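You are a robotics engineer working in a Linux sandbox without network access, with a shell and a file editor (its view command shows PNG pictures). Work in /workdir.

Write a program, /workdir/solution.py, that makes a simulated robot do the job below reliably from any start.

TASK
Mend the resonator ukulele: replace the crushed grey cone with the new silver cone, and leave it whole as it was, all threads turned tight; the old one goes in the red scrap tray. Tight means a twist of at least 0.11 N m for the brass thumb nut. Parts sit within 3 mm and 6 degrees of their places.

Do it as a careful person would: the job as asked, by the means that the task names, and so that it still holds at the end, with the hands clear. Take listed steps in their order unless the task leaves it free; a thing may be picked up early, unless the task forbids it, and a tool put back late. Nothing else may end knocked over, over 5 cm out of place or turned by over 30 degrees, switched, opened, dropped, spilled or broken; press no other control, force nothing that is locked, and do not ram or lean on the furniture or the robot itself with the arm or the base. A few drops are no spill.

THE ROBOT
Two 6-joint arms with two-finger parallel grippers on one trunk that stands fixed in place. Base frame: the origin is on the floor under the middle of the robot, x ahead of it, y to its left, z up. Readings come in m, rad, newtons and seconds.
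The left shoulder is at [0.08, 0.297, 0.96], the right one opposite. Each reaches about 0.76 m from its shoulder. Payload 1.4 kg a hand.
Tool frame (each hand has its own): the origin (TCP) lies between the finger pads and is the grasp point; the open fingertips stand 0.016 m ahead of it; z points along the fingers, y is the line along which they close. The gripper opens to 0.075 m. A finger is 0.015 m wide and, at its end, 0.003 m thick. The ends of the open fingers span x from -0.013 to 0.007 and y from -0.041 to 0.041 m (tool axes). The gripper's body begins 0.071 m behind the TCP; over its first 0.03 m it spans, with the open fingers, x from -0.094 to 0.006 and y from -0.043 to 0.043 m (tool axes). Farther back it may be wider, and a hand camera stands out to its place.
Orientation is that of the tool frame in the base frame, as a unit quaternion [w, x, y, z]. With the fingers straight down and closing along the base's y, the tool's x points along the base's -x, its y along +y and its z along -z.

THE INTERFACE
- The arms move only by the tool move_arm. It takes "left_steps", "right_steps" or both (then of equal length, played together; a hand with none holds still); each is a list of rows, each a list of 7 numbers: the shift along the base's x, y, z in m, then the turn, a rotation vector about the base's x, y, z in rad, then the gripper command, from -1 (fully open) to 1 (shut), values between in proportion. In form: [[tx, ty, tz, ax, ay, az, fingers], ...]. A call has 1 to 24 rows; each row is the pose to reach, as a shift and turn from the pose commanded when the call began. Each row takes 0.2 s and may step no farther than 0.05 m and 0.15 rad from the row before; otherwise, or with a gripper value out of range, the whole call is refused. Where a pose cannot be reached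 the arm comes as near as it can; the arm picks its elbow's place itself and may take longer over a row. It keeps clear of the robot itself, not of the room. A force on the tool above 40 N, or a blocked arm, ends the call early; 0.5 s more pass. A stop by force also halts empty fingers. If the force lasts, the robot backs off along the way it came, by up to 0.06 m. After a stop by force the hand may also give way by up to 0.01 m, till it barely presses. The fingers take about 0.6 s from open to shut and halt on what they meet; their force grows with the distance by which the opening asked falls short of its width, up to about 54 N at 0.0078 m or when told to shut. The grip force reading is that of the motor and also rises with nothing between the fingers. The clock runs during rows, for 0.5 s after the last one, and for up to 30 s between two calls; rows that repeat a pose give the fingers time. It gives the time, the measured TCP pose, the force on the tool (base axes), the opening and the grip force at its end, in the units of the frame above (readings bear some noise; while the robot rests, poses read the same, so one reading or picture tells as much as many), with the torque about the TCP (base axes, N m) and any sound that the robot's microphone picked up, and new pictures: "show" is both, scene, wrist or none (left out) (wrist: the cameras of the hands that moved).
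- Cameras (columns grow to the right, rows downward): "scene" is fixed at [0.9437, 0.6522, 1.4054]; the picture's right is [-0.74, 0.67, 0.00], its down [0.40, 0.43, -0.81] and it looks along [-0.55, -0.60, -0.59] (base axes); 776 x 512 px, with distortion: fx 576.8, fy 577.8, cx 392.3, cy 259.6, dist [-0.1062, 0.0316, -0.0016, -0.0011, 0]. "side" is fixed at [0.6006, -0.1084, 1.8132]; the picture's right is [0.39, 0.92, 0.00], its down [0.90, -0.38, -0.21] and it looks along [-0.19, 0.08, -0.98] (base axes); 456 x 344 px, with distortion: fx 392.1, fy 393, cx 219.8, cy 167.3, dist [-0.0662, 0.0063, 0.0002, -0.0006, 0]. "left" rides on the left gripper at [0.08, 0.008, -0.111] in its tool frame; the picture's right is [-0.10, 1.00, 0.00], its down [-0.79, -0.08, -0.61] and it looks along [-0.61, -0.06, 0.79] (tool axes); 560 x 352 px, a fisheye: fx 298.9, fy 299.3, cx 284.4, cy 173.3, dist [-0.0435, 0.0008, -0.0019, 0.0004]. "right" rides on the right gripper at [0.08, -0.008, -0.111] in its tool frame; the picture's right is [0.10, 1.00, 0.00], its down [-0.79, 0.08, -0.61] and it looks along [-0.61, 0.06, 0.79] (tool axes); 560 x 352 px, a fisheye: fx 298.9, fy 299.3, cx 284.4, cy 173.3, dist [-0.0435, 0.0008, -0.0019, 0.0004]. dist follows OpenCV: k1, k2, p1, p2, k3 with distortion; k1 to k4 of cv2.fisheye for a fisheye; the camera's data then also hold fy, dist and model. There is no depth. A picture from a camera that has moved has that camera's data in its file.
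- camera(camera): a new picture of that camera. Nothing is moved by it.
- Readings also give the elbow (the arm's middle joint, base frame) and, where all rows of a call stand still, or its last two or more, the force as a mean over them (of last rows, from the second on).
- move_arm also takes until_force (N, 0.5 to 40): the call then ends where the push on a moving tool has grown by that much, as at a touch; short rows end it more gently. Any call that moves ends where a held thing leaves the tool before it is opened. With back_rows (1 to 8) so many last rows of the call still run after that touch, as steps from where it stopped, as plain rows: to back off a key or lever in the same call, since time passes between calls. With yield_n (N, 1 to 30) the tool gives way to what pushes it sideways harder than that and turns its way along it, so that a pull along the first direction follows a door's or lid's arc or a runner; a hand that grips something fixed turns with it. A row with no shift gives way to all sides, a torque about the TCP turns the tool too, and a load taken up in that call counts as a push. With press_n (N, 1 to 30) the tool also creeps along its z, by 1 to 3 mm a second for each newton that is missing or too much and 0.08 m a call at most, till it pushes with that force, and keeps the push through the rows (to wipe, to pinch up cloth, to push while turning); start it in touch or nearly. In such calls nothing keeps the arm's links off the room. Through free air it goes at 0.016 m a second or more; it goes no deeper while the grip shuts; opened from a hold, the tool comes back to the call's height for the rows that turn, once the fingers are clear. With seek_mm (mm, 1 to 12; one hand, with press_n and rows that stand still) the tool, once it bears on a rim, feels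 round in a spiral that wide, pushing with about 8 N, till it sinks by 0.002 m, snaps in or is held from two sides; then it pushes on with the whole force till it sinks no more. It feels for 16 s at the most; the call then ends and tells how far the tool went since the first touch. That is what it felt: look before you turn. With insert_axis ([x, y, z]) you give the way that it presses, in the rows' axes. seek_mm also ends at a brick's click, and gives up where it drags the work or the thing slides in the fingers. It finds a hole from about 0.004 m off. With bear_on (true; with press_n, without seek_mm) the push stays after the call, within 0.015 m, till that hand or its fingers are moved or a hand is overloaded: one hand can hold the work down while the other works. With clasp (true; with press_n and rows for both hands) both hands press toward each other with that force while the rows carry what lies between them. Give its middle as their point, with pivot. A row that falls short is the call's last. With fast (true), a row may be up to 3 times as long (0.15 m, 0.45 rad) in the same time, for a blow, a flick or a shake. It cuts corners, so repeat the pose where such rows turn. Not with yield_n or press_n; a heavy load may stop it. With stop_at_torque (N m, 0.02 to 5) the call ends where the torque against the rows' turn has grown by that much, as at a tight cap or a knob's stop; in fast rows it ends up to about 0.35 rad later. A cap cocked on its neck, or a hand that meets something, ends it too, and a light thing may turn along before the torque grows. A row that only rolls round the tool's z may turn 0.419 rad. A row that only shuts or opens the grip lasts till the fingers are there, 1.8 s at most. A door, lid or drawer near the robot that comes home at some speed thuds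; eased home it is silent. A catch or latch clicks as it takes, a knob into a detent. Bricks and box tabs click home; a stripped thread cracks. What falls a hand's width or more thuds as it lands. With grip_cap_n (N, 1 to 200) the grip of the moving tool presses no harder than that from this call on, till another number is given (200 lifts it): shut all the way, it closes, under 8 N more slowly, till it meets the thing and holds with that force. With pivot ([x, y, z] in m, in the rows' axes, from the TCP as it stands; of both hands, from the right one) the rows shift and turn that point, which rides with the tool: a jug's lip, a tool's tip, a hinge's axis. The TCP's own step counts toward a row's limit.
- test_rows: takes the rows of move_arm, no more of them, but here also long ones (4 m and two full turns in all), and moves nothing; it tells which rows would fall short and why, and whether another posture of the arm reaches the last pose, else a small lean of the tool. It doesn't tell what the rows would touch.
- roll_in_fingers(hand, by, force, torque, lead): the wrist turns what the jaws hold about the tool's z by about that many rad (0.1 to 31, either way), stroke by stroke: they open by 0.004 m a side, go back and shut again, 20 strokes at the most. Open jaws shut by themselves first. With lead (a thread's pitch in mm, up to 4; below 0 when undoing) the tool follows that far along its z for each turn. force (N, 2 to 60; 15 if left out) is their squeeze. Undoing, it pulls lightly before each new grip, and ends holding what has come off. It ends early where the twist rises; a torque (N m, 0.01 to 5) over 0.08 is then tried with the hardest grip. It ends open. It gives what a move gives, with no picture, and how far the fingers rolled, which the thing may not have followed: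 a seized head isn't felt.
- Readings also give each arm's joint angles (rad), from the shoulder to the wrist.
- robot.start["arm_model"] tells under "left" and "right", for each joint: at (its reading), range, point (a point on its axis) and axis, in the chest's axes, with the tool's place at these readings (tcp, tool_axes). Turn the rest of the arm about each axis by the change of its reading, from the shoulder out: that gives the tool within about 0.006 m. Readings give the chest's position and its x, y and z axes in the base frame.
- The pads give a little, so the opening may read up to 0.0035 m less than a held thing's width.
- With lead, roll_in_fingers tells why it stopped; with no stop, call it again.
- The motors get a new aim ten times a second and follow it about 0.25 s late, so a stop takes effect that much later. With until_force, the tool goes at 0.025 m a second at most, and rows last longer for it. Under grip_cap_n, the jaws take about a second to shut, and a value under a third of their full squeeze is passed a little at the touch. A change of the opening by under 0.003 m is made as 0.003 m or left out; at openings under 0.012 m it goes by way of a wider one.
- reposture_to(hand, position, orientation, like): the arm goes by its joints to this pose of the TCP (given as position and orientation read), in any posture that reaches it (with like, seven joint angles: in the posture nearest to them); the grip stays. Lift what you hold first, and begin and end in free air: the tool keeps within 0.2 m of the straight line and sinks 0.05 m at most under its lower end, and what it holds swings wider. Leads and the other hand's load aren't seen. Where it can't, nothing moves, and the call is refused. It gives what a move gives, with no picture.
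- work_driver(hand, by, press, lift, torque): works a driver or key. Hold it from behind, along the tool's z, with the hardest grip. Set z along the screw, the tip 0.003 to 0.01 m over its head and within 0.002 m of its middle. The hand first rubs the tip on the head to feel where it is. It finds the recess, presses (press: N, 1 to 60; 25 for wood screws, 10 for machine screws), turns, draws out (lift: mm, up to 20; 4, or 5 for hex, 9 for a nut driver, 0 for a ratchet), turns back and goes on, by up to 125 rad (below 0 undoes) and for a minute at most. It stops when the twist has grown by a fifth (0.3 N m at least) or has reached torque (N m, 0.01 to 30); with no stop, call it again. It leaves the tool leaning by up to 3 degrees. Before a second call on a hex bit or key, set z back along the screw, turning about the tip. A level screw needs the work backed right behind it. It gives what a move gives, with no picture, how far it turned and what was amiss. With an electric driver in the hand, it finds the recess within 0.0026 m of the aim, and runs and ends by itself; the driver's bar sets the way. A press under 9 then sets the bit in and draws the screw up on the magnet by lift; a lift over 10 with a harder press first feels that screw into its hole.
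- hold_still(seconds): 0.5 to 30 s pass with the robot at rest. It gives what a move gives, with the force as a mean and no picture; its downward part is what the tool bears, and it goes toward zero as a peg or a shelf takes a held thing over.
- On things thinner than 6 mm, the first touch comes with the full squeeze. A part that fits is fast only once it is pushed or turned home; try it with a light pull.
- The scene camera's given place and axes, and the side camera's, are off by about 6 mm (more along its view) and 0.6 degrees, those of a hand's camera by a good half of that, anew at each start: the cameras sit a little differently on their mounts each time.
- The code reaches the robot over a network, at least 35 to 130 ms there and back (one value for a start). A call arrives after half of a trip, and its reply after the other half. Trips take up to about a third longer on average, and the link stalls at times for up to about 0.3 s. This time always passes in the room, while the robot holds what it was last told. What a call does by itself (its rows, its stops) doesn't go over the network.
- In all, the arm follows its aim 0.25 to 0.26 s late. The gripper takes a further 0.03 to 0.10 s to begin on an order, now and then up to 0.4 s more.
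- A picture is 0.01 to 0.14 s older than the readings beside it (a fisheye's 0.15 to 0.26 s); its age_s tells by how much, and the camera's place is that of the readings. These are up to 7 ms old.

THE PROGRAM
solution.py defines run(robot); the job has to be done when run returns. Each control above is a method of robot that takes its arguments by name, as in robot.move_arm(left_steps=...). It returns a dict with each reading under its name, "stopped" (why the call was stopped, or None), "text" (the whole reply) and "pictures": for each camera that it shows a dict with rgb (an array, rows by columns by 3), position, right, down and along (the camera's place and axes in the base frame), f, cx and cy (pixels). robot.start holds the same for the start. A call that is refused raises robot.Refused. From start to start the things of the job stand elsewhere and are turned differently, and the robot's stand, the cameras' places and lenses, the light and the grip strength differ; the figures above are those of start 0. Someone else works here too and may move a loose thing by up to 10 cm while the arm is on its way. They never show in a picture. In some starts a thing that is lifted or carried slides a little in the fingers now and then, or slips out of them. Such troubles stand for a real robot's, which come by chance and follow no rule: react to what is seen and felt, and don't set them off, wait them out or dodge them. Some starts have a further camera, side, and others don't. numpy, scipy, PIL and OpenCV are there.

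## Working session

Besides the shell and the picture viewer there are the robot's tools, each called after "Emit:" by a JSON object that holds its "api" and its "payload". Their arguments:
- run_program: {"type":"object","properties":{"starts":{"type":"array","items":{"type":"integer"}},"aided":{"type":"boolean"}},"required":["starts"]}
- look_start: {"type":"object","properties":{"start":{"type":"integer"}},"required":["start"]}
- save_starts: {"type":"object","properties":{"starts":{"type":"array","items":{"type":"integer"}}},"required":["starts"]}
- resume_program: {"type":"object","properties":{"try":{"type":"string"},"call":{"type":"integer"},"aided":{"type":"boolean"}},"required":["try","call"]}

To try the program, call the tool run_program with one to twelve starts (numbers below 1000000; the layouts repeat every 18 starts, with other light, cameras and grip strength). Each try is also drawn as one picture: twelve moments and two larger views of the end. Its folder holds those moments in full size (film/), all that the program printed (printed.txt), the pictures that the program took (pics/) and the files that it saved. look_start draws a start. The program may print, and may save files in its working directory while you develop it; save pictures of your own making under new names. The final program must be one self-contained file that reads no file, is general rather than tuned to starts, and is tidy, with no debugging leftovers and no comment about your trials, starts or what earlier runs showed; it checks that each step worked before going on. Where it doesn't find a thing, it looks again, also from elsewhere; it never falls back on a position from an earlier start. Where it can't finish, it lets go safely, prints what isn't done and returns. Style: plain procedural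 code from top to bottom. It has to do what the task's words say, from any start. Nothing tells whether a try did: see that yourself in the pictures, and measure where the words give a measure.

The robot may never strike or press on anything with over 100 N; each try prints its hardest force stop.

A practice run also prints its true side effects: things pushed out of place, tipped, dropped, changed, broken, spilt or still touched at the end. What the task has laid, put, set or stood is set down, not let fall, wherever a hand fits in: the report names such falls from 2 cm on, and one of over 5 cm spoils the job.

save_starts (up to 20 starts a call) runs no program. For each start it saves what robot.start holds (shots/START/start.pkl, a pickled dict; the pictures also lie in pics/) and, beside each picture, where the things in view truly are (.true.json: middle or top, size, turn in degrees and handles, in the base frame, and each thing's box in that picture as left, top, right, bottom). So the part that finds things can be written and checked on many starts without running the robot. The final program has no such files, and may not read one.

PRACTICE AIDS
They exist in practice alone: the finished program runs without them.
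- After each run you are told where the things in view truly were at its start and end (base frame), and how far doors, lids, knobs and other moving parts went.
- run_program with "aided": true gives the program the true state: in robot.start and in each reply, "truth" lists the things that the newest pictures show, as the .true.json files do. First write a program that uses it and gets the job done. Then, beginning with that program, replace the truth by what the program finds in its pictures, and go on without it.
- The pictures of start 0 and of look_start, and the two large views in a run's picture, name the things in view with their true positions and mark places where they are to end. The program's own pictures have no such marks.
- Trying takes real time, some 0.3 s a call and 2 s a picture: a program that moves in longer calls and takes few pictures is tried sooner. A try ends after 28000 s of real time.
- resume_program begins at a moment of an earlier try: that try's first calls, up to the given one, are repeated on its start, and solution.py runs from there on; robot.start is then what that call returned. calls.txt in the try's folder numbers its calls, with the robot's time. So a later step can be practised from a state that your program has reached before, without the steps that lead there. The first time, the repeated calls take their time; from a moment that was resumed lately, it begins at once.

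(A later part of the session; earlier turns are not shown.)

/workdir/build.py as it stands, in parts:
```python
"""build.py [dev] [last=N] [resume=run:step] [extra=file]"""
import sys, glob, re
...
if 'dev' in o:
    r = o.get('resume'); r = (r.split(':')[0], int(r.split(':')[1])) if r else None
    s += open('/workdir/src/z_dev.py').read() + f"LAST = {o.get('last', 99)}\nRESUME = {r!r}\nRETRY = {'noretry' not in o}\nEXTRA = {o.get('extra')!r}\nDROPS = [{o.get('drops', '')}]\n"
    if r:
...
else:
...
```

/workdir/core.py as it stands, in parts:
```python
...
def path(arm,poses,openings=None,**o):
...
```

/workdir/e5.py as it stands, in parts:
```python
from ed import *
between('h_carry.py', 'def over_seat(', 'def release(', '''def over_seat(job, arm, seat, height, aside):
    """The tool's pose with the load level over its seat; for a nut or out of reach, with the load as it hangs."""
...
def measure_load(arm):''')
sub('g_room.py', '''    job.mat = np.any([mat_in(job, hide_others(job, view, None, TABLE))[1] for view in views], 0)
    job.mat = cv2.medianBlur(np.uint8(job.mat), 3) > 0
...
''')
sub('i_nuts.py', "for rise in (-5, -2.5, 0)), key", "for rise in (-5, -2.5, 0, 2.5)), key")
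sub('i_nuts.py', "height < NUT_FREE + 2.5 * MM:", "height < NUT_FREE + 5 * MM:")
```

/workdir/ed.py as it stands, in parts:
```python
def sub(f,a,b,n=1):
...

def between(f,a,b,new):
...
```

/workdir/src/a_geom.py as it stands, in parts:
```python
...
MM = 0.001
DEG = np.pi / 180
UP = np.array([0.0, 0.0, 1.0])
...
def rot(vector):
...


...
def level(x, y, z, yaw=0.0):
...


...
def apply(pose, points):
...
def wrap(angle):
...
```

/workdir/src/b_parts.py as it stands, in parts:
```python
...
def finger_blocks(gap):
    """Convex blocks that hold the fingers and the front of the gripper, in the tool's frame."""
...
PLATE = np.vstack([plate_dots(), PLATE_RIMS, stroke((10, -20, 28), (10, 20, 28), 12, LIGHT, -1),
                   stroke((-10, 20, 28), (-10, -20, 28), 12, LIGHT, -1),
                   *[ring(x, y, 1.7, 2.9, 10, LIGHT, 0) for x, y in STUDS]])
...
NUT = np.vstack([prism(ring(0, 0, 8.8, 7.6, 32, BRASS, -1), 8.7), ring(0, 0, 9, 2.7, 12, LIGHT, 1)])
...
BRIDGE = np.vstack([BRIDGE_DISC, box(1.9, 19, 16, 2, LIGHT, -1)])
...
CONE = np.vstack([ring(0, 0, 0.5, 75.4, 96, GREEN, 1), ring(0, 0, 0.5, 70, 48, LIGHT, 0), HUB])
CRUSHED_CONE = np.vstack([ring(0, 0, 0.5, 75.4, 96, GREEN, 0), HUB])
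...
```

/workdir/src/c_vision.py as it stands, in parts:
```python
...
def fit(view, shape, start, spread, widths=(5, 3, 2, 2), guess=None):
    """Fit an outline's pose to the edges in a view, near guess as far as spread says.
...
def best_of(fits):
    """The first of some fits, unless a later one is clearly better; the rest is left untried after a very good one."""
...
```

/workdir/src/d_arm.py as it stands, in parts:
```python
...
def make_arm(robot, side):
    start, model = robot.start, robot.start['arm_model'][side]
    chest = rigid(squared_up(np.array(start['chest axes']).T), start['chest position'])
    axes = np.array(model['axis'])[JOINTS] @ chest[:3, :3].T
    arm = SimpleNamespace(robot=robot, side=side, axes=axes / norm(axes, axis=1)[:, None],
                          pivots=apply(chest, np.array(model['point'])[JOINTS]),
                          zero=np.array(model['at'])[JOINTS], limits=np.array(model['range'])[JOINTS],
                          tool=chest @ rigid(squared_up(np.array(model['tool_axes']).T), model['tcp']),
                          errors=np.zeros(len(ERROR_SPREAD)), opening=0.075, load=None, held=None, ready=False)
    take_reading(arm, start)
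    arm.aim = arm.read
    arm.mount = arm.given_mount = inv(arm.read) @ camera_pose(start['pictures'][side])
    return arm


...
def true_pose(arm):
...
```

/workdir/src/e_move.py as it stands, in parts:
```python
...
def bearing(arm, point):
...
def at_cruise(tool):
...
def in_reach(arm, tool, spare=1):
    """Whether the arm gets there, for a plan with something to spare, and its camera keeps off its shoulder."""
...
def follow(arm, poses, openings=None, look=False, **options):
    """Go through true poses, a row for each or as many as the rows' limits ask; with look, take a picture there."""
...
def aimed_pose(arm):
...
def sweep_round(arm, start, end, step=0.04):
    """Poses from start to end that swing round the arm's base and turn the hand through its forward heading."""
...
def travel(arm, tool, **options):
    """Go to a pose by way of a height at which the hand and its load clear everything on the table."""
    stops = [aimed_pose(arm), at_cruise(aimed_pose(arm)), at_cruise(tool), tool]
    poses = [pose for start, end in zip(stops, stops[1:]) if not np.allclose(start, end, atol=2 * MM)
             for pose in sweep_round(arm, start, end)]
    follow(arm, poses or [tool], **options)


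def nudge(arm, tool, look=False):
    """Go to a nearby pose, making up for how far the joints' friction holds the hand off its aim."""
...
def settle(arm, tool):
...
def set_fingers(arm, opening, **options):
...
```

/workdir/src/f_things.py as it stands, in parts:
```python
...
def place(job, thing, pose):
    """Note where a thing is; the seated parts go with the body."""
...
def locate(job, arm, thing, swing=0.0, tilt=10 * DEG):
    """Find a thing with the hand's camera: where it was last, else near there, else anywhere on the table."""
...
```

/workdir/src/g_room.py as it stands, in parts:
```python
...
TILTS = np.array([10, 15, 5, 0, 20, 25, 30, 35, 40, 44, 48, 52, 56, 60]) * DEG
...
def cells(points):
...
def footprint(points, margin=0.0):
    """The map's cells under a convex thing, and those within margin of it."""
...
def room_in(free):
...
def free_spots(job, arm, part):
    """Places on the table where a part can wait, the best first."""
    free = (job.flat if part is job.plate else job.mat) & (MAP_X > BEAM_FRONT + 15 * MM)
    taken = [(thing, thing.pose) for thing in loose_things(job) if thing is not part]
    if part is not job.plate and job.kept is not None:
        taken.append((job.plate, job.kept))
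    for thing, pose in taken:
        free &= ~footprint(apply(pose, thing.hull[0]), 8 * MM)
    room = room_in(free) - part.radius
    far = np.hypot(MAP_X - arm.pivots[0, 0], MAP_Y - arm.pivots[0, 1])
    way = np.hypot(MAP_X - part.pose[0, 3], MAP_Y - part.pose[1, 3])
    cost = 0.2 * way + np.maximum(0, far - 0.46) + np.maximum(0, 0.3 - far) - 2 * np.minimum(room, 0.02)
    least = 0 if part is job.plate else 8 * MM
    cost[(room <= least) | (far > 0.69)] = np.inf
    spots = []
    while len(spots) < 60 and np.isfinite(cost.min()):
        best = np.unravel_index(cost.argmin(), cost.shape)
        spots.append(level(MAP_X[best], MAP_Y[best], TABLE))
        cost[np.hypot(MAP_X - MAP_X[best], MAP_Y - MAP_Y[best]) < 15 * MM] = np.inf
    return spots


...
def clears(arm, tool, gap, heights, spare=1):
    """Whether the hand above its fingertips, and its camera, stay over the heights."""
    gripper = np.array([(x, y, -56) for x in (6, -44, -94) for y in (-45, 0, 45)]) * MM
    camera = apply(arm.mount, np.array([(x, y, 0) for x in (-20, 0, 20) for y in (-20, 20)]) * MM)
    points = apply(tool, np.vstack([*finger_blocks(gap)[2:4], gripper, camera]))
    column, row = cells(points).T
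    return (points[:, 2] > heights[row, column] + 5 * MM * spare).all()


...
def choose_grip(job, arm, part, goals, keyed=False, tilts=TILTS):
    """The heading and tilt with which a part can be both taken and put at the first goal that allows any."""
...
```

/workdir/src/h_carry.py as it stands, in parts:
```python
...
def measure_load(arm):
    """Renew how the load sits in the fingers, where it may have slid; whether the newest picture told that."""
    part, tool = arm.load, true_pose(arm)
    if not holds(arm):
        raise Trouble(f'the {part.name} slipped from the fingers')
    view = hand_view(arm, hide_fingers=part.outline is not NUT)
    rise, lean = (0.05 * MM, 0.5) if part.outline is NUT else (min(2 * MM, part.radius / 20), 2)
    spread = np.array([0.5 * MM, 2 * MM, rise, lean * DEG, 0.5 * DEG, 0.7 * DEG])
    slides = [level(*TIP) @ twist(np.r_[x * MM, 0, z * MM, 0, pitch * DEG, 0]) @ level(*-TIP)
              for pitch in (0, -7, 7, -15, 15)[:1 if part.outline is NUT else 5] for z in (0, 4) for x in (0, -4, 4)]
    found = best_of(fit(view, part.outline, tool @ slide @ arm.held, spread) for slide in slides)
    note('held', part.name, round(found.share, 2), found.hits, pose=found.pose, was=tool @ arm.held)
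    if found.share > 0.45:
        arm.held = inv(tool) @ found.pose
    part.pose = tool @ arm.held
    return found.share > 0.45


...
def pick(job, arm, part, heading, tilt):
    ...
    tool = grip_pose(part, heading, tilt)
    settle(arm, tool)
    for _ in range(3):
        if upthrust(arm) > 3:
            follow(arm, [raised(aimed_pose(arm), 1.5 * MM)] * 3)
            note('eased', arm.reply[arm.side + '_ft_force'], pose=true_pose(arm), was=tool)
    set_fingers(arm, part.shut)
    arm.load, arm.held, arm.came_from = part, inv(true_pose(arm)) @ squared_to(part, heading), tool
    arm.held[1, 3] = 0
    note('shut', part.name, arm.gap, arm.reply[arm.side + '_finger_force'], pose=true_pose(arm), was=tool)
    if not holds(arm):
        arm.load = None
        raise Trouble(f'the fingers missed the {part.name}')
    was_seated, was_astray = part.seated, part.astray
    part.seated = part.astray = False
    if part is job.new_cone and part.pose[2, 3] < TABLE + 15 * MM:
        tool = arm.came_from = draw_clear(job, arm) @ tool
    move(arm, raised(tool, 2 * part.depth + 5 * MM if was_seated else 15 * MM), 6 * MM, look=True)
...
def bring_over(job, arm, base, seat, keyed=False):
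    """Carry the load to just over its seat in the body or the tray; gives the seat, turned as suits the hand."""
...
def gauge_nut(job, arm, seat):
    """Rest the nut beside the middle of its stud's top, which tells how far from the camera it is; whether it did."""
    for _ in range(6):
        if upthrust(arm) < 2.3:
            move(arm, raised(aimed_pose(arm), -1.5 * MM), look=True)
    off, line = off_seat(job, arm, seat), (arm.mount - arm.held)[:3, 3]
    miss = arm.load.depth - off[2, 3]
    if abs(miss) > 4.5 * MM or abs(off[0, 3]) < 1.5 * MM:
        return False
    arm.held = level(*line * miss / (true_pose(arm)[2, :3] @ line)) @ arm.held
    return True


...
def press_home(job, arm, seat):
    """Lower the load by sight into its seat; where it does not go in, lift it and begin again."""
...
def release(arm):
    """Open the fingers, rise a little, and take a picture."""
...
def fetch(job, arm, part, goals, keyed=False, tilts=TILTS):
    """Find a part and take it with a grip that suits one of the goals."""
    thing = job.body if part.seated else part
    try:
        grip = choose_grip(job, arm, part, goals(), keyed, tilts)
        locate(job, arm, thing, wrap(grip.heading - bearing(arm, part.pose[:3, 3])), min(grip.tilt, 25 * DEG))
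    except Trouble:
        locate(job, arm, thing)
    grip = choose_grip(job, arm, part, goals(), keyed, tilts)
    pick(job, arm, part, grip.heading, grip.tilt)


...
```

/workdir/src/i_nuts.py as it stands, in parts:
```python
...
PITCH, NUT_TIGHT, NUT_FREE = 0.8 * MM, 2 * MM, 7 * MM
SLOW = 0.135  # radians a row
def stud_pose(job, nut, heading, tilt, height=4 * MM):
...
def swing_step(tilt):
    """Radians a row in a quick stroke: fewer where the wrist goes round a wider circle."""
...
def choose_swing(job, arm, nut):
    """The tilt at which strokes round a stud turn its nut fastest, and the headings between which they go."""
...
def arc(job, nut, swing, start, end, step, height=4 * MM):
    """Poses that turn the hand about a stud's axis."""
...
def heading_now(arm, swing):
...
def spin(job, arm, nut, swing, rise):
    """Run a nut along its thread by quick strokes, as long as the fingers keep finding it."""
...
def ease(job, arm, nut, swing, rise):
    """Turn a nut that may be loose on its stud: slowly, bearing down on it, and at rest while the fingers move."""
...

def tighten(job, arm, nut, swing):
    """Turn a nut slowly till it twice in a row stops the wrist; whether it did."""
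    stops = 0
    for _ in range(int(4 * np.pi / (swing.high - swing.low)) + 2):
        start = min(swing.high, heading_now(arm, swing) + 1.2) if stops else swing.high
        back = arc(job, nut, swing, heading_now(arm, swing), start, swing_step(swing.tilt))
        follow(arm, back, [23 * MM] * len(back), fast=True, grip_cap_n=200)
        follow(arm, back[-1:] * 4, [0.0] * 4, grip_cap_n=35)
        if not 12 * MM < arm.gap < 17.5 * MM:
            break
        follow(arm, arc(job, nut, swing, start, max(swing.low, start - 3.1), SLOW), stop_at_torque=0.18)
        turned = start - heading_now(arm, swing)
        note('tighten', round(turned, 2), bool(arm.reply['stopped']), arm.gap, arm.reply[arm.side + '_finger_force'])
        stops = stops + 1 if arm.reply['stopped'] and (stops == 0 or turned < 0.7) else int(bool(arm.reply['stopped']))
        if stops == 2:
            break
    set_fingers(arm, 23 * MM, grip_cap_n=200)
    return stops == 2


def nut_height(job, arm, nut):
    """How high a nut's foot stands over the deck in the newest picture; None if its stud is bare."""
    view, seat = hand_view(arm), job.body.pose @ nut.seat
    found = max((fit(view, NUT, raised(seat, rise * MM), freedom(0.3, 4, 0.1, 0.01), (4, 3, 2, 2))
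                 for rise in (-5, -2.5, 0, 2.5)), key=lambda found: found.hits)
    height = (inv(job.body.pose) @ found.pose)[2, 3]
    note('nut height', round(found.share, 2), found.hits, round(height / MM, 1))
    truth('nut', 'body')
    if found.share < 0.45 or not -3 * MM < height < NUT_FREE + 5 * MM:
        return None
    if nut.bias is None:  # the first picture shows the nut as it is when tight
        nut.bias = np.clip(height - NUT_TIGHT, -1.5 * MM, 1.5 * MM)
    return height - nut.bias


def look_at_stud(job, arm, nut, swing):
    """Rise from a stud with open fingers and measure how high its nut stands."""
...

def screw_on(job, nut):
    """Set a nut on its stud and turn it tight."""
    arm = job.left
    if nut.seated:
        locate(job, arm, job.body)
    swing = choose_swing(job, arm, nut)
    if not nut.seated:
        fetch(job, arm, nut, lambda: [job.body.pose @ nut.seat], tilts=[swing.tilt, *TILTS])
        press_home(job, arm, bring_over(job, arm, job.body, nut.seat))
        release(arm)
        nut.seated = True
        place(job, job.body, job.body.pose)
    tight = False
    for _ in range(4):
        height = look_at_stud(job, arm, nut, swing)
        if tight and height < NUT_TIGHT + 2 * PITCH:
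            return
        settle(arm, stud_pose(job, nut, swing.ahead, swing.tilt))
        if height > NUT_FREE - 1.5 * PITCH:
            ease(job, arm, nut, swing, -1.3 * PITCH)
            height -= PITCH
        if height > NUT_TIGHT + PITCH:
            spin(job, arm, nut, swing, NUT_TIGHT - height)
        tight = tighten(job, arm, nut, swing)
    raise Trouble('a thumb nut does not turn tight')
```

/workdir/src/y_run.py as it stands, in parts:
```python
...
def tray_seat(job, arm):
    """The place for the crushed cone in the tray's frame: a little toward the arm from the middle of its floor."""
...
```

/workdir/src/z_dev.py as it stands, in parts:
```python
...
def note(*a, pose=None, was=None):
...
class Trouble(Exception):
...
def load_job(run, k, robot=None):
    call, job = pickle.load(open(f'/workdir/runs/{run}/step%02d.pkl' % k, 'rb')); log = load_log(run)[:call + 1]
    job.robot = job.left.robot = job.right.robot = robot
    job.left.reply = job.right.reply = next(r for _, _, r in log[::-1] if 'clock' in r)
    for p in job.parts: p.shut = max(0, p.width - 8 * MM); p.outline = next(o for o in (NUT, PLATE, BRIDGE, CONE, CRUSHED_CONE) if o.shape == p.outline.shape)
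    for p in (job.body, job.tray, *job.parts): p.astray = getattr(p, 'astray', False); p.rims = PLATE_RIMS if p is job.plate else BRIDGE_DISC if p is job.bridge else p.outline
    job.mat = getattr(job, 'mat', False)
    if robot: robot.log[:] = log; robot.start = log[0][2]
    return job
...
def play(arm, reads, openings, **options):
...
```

```bash
cd /workdir; python3 - <<'E'
from ed import *
sub('d_arm.py',"opening=0.075, load=None, held=None, ready=False)","opening=0.075, load=None, held=None, gauged=False,\n                          ready=False)")
sub('h_carry.py','''    found = best_of(fit(view, part.outline, tool @ slide @ arm.held, spread) for slide in slides)
''','''    found = best_of(fit(view, part.outline, tool @ slide @ arm.held, spread)
                    for slide in (slides[:1] if arm.gauged else slides))
''')
sub('h_carry.py','''    arm.held[1, 3] = 0
''','''    arm.held[1, 3], arm.gauged = 0, False
''')
sub('h_carry.py','''    arm.held = level(*line * miss / (true_pose(arm)[2, :3] @ line)) @ arm.held
    return True
''','''    arm.held, arm.gauged = level(*line * miss / (true_pose(arm)[2, :3] @ line)) @ arm.held, True
    return True
''')
sub('h_carry.py','''        locate(job, arm, thing)
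    grip = choose_grip(job, arm, part, goals(), keyed, tilts)
''','''        locate(job, arm, thing)
    job.clutter &= ~footprint(apply(thing.pose, thing.hull[0]), 20 * MM)
    grip = choose_grip(job, arm, part, goals(), keyed, tilts)
''')
sub('g_room.py','''    points = apply(tool, np.vstack([*finger_blocks(gap)[2:4], gripper, camera]))
''','''    fingers = [np.linspace(np.linspace(block[:2], block[2:4], 4), np.linspace(block[4:6], block[6:], 4), 9)
               for block in finger_blocks(gap)[2:4]]
    points = apply(tool, np.vstack([np.reshape(fingers, (-1, 3)), gripper, camera]))
''')
sub('g_room.py','''    least = 0 if part is job.plate else 8 * MM
''','''    cost -= 0.6 * np.minimum(room_in(~footprint(apply(job.body.pose, job.body.hull[0]))), 0.075)
    least = 0 if part is job.plate else 8 * MM
''')
sub('e_move.py','''    stops = [aimed_pose(arm), at_cruise(aimed_pose(arm)), at_cruise(tool), tool]
''','''    start = aimed_pose(arm)
    inward = -rot(UP * bearing(arm, start[:3, 3]))[:, 0]
    tops = [level(*inward * 0.01 * k) @ at_cruise(start) for k in range(6)]
    stops = [start, next((top for top in tops if in_reach(arm, top, 0)), tops[0]), at_cruise(tool), tool]
''')
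sub('e_move.py','''    poses = [pose for start, end in zip(stops, stops[1:]) if not np.allclose(start, end, atol=2 * MM)
             for pose in sweep_round(arm, start, end)]
''','''    poses = [pose for leg in zip(stops, stops[1:]) if not np.allclose(*leg, atol=2 * MM)
             for pose in sweep_round(arm, *leg)]
''')
between('i_nuts.py','def tighten(','def nut_height(','''def tighten(job, arm, nut, swing):
    """Turn a nut slowly till it twice in a row stops the wrist; whether it did."""
    start, stops = np.clip(swing.low + 1.2, swing.ahead, swing.high), 0
    for _ in range(int(4 * np.pi / (start - swing.low)) + 2):
        back = arc(job, nut, swing, heading_now(arm, swing), start, swing_step(swing.tilt))
        follow(arm, back, [26 * MM] * len(back), fast=True)
        nudge(arm, back[-1])
        play(arm, [arm.aim] * 4, [0.0] * 4, grip_cap_n=35)
        gripped = 12 * MM < arm.gap < 17.5 * MM
        if gripped:
            follow(arm, arc(job, nut, swing, start, swing.low, SLOW), stop_at_torque=0.18)
            stopped, turned = bool(arm.reply['stopped']), start - heading_now(arm, swing)
            stops = stops + 1 if stopped and turned < 0.7 else int(stopped)
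            note('tighten', round(turned, 2), stopped, arm.gap, arm.reply[arm.side + '_finger_force'])
        set_fingers(arm, 26 * MM, grip_cap_n=200)
        if stops == 2 or not gripped:
            break
    return stops == 2


''')
between('i_nuts.py','def screw_on(',None,'''def run_down(job, arm, nut, swing, height):
    """Turn a nut that stands about so high down its stud; whether it came tight."""
    settle(arm, stud_pose(job, nut, swing.ahead, swing.tilt))
    if height > NUT_FREE - 3 * PITCH:
        ease(job, arm, nut, swing, -1.3 * PITCH)
        height -= PITCH
    if height > NUT_TIGHT + PITCH:
        spin(job, arm, nut, swing, NUT_TIGHT - height)
        set_fingers(arm, 26 * MM)
    return tighten(job, arm, nut, swing)


def screw_on(job, nut):
    """Set a nut on its stud and turn it tight."""
    arm, fresh = job.left, not nut.seated
    if not fresh:
        locate(job, arm, job.body)
    swing = choose_swing(job, arm, nut)
    if fresh:
        fetch(job, arm, nut, lambda: [job.body.pose @ nut.seat], tilts=[swing.tilt, *TILTS])
        press_home(job, arm, bring_over(job, arm, job.body, nut.seat))
        release(arm)
        nut.seated = True
        place(job, job.body, job.body.pose)
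    height = max(look_at_stud(job, arm, nut, swing), NUT_FREE if fresh else 0)
    for _ in range(4):
        tight = run_down(job, arm, nut, swing, height)
        height = look_at_stud(job, arm, nut, swing)
        if tight and height < NUT_TIGHT + 2 * PITCH:
            return
    raise Trouble('a thumb nut does not turn tight')
''')
sub('z_dev.py',"    job.mat = getattr(job, 'mat', False)\n","    job.mat = getattr(job, 'mat', False); job.left.gauged = job.right.gauged = False\n")
E
python3 build.py dev; cat dv.py; ls t*.py | tr '\n' ' '; grep -l 'choose_grip' t*.py
```

```text
1780 lines
import glob as _g
for _f in sorted(_g.glob('/workdir/src/[a-z]_*.py')): exec(compile(open(_f).read(),_f,'exec'))
import json
np.set_printoptions(precision=3)
def save(name,rgb): cv2.imwrite(name,np.ascontiguousarray(np.uint8(np.clip(rgb,0,255))[...,::-1]))
def fake(start): return SimpleNamespace(start=start)
def show(view,shape=None,pose=None,sc=2,im=None,col=(255,0,255),rad=0.8):
    if im is None: im=cv2.resize(view.lens['rgb'],None,fx=sc,fy=sc,interpolation=cv2.INTER_CUBIC)
    if shape is not None:
        for u in project(view,apply(pose,shape[:,:3])): cv2.circle(im,tuple(int(v) for v in np.round(((u+0.5)*sc-0.5)*16)),int(rad*16),col,-1,cv2.LINE_AA,4)
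    return im
def grid(ims,cols):
    H=max(m.shape[0] for m in ims); W=max(m.shape[1] for m in ims); o=np.zeros(((len(ims)+cols-1)//cols*H,cols*W,3),np.uint8)
    for k,m in enumerate(ims): o[k//cols*H:k//cols*H+m.shape[0],k%cols*W:k%cols*W+m.shape[1]]=m
    return o
def truth_of(i):
    T={}
    for f in sorted(_g.glob(f'/workdir/shots/{i}/pics/*.true.json')):
        for t in json.load(open(f))['things']: T[t['name']]=t
    return T
def view_at(job,log,c,side='left',**k):
    arm=getattr(job,side); take_reading(arm,log[c][2]); return hand_view(arm,**k)
t1.py t10.py t11.py t12.py t13.py t14.py t15.py t16.py t17.py t2.py t20.py t21.py t22.py t23.py t24.py t25.py t26.py t3.py t30.py t31.py t32.py t33.py t34.py t35.py t36.py t37.py t38.py t4.py t40.py t41.py t42.py t43.py t44.py t45.py t46.py t47.py t48.py t49.py t5.py t50.py t51.py t52.py t53.py t54.py t55.py t56.py t6.py t7.py t8.py t9.py t32.py
```

```bash
cd /workdir; cat > t57.py <<'E'
from dv import *
import dv, os, sys, multiprocessing as mp
new=clears
def old(arm, tool, gap, heights, spare=1):
    gripper = np.array([(x, y, -56) for x in (6, -44, -94) for y in (-45, 0, 45)]) * MM
    camera = apply(arm.mount, np.array([(x, y, 0) for x in (-20, 0, 20) for y in (-20, 20)]) * MM)
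    points = apply(tool, np.vstack([*finger_blocks(gap)[2:4], gripper, camera]))
    column, row = cells(points).T
    return (points[:, 2] > heights[row, column] + 5 * MM * spare).all()
dv.note=lambda *a,**k:None
def lj(d,k):
    call, job = pickle.load(open(f'{d}/step%02d.pkl' % k, 'rb'))
    for p in job.parts: p.outline = next(o for o in (NUT, PLATE, BRIDGE, CONE, CRUSHED_CONE) if o.shape == p.outline.shape); p.astray=False
    return job
def plan(job,k):
    arm=job.left
    def g(part,goals,keyed=False,tilts=TILTS,arm=arm):
        try:
            r=choose_grip(job,arm,part,goals,keyed,tilts); return (round(wrap(r.heading-bearing(arm,part.pose[:3,3]))/DEG),round(r.tilt/DEG),r.spare)
        except Trouble: return 'NONE'
    if k<4:
        s=choose_swing(job,arm,job.nuts[k-1]); return (round(s.tilt/DEG),round((s.low-s.ahead)/DEG),round((s.high-s.ahead)/DEG))
    if k in(4,5): p=(job.plate,job.bridge)[k-4]; return g(p,free_spots(job,arm,p))
    if k==6: return [g(job.old_cone,[job.tray.pose@tray_seat(job,a)],arm=a) for a in (job.left,job.right)]
    if k<10: p=(job.new_cone,job.bridge,job.plate)[k-7]; return g(p,[job.body.pose@p.seat],bool(p.period))
    p=job.nuts[k-10]; s=choose_swing(job,arm,p); return g(p,[job.body.pose@p.seat],False,[s.tilt,*TILTS])
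def one(d):
    out=[]
    for k in range(1,13):
        if not os.path.exists(f'{d}/step%02d.pkl'%k): continue
        job=lj(d,k); dv.clears=old; a=plan(job,k); dv.clears=new; b=plan(job,k)
        if a!=b: out.append(f'{k}:{a}->{b}')
    return d,out
seen={}
for d in sorted(glob.glob('runs/03[359]_start*')+glob.glob('runs/043_start*'))[::-1]:
    if os.path.exists(d+'/step12.pkl'): seen.setdefault(int(d.split('start')[-1])%18,d)
print(sorted(seen))
with mp.Pool(4) as P:
    for d,o in P.map(one,[seen[k] for k in sorted(seen)]): print(d[5:],' '.join(o))
E
sed -i 's/^import dv, os/import glob, dv, os/' t57.py; nproc; time python3 t57.py
```

```text
2
[0, 1, 2, 3, 4, 5, 6, 7, 8, 9, 10, 11, 12, 13, 14, 15, 16, 17]multiprocessing.pool.RemoteTraceback: 
"""
Traceback (most recent call last):
  File "/workdir/t57.py", line 31, in one
    job=lj(d,k); dv.clears=old; a=plan(job,k); dv.clears=new; b=plan(job,k)
                                                                ~~~~^^^^^^^
  File "/workdir/t57.py", line 26, in plan
    p=job.nuts[k-10]; s=choose_swing(job,arm,p); return g(p,[job.body.pose@p.seat],False,[s.tilt,*TILTS])
                        ~~~~~~~~~~~~^^^^^^^^^^^
  File "/workdir/src/i_nuts.py", line 34, in choose_swing
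    raise Trouble('a stud is out of reach')
dv.Trouble: a stud is out of reach
"""

The above exception was the direct cause of the following exception:

Traceback (most recent call last):
  File "/workdir/t57.py", line 39, in <module>
    for d,o in P.map(one,[seen[k] for k in sorted(seen)]): print(d[5:],' '.join(o))
               ~~~~~^^^^^^^^^^^^^^^^^^^^^^^^^^^^^^^^^^^^^
dv.Trouble: a stud is out of reach

real	1m44.692s
user	3m23.836s
sys	0m1.532s
```

```bash
cd /workdir && ls && wc -l src/*.py && cat t57.py
```

```text
V.pkl
__pycache__
anyp.py
build.py
core.py
crop.py
dev.py
dots.pkl
dv.py
e1.py
e2.py
e3.py
e4.py
e5.py
ed.py
lib0.py
meas.py
mont.py
nt
nutdata.pkl
nutdata.py
pics
pics.py
pp.py
queue.txt
replay.py
runs
shots
slides.py
solution.py
src
src_bak_026
src_bak_033
src_bak_037
src_bak_038
src_bak_039
src_bak_042
start0
summ.py
t1.py
t10.py
t11.py
t12.py
t13.py
t14.py
t15.py
t16.py
t17.py
t2.py
t20.py
t21.py
t22.py
t23.py
t24.py
t25.py
t26.py
t3.py
t30.py
t31.py
t32.py
t33.py
t34.py
t35.py
t36.py
t37.py
t38.py
t4.py
t40.py
t41.py
t42.py
t43.py
t44.py
t45.py
t46.py
t47.py
t48.py
t49.py
t5.py
t50.py
t51.py
t52.py
t53.py
t54.py
t55.py
t56.py
t57.py
t6.py
t7.py
t8.py
t9.py
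v
x1.py
x2.py
x3.py
x4.py
x5.py
x6.py
   92 src/a_geom.py
   94 src/b_parts.py
  144 src/c_vision.py
  126 src/d_arm.py
  126 src/e_move.py
  300 src/f_things.py
  171 src/g_room.py
  277 src/h_carry.py
  177 src/i_nuts.py
  162 src/y_run.py
  106 src/z_dev.py
 1775 total
from dv import *
import glob, dv, os, sys, multiprocessing as mp
new=clears
def old(arm, tool, gap, heights, spare=1):
    gripper = np.array([(x, y, -56) for x in (6, -44, -94) for y in (-45, 0, 45)]) * MM
    camera = apply(arm.mount, np.array([(x, y, 0) for x in (-20, 0, 20) for y in (-20, 20)]) * MM)
    points = apply(tool, np.vstack([*finger_blocks(gap)[2:4], gripper, camera]))
    column, row = cells(points).T
    return (points[:, 2] > heights[row, column] + 5 * MM * spare).all()
dv.note=lambda *a,**k:None
def lj(d,k):
    call, job = pickle.load(open(f'{d}/step%02d.pkl' % k, 'rb'))
    for p in job.parts: p.outline = next(o for o in (NUT, PLATE, BRIDGE, CONE, CRUSHED_CONE) if o.shape == p.outline.shape); p.astray=False
    return job
def plan(job,k):
    arm=job.left
    def g(part,goals,keyed=False,tilts=TILTS,arm=arm):
        try:
            r=choose_grip(job,arm,part,goals,keyed,tilts); return (round(wrap(r.heading-bearing(arm,part.pose[:3,3]))/DEG),round(r.tilt/DEG),r.spare)
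        except Trouble: return 'NONE'
    if k<4:
        s=choose_swing(job,arm,job.nuts[k-1]); return (round(s.tilt/DEG),round((s.low-s.ahead)/DEG),round((s.high-s.ahead)/DEG))
    if k in(4,5): p=(job.plate,job.bridge)[k-4]; return g(p,free_spots(job,arm,p))
    if k==6: return [g(job.old_cone,[job.tray.pose@tray_seat(job,a)],arm=a) for a in (job.left,job.right)]
    if k<10: p=(job.new_cone,job.bridge,job.plate)[k-7]; return g(p,[job.body.pose@p.seat],bool(p.period))
    p=job.nuts[k-10]; s=choose_swing(job,arm,p); return g(p,[job.body.pose@p.seat],False,[s.tilt,*TILTS])
def one(d):
    out=[]
    for k in range(1,13):
        if not os.path.exists(f'{d}/step%02d.pkl'%k): continue
        job=lj(d,k); dv.clears=old; a=plan(job,k); dv.clears=new; b=plan(job,k)
        if a!=b: out.append(f'{k}:{a}->{b}')
    return d,out
seen={}
for d in sorted(glob.glob('runs/03[359]_start*')+glob.glob('runs/043_start*'))[::-1]:
    if os.path.exists(d+'/step12.pkl'): seen.setdefault(int(d.split('start')[-1])%18,d)
print(sorted(seen))
with mp.Pool(4) as P:
    for d,o in P.map(one,[seen[k] for k in sorted(seen)]): print(d[5:],' '.join(o))
```

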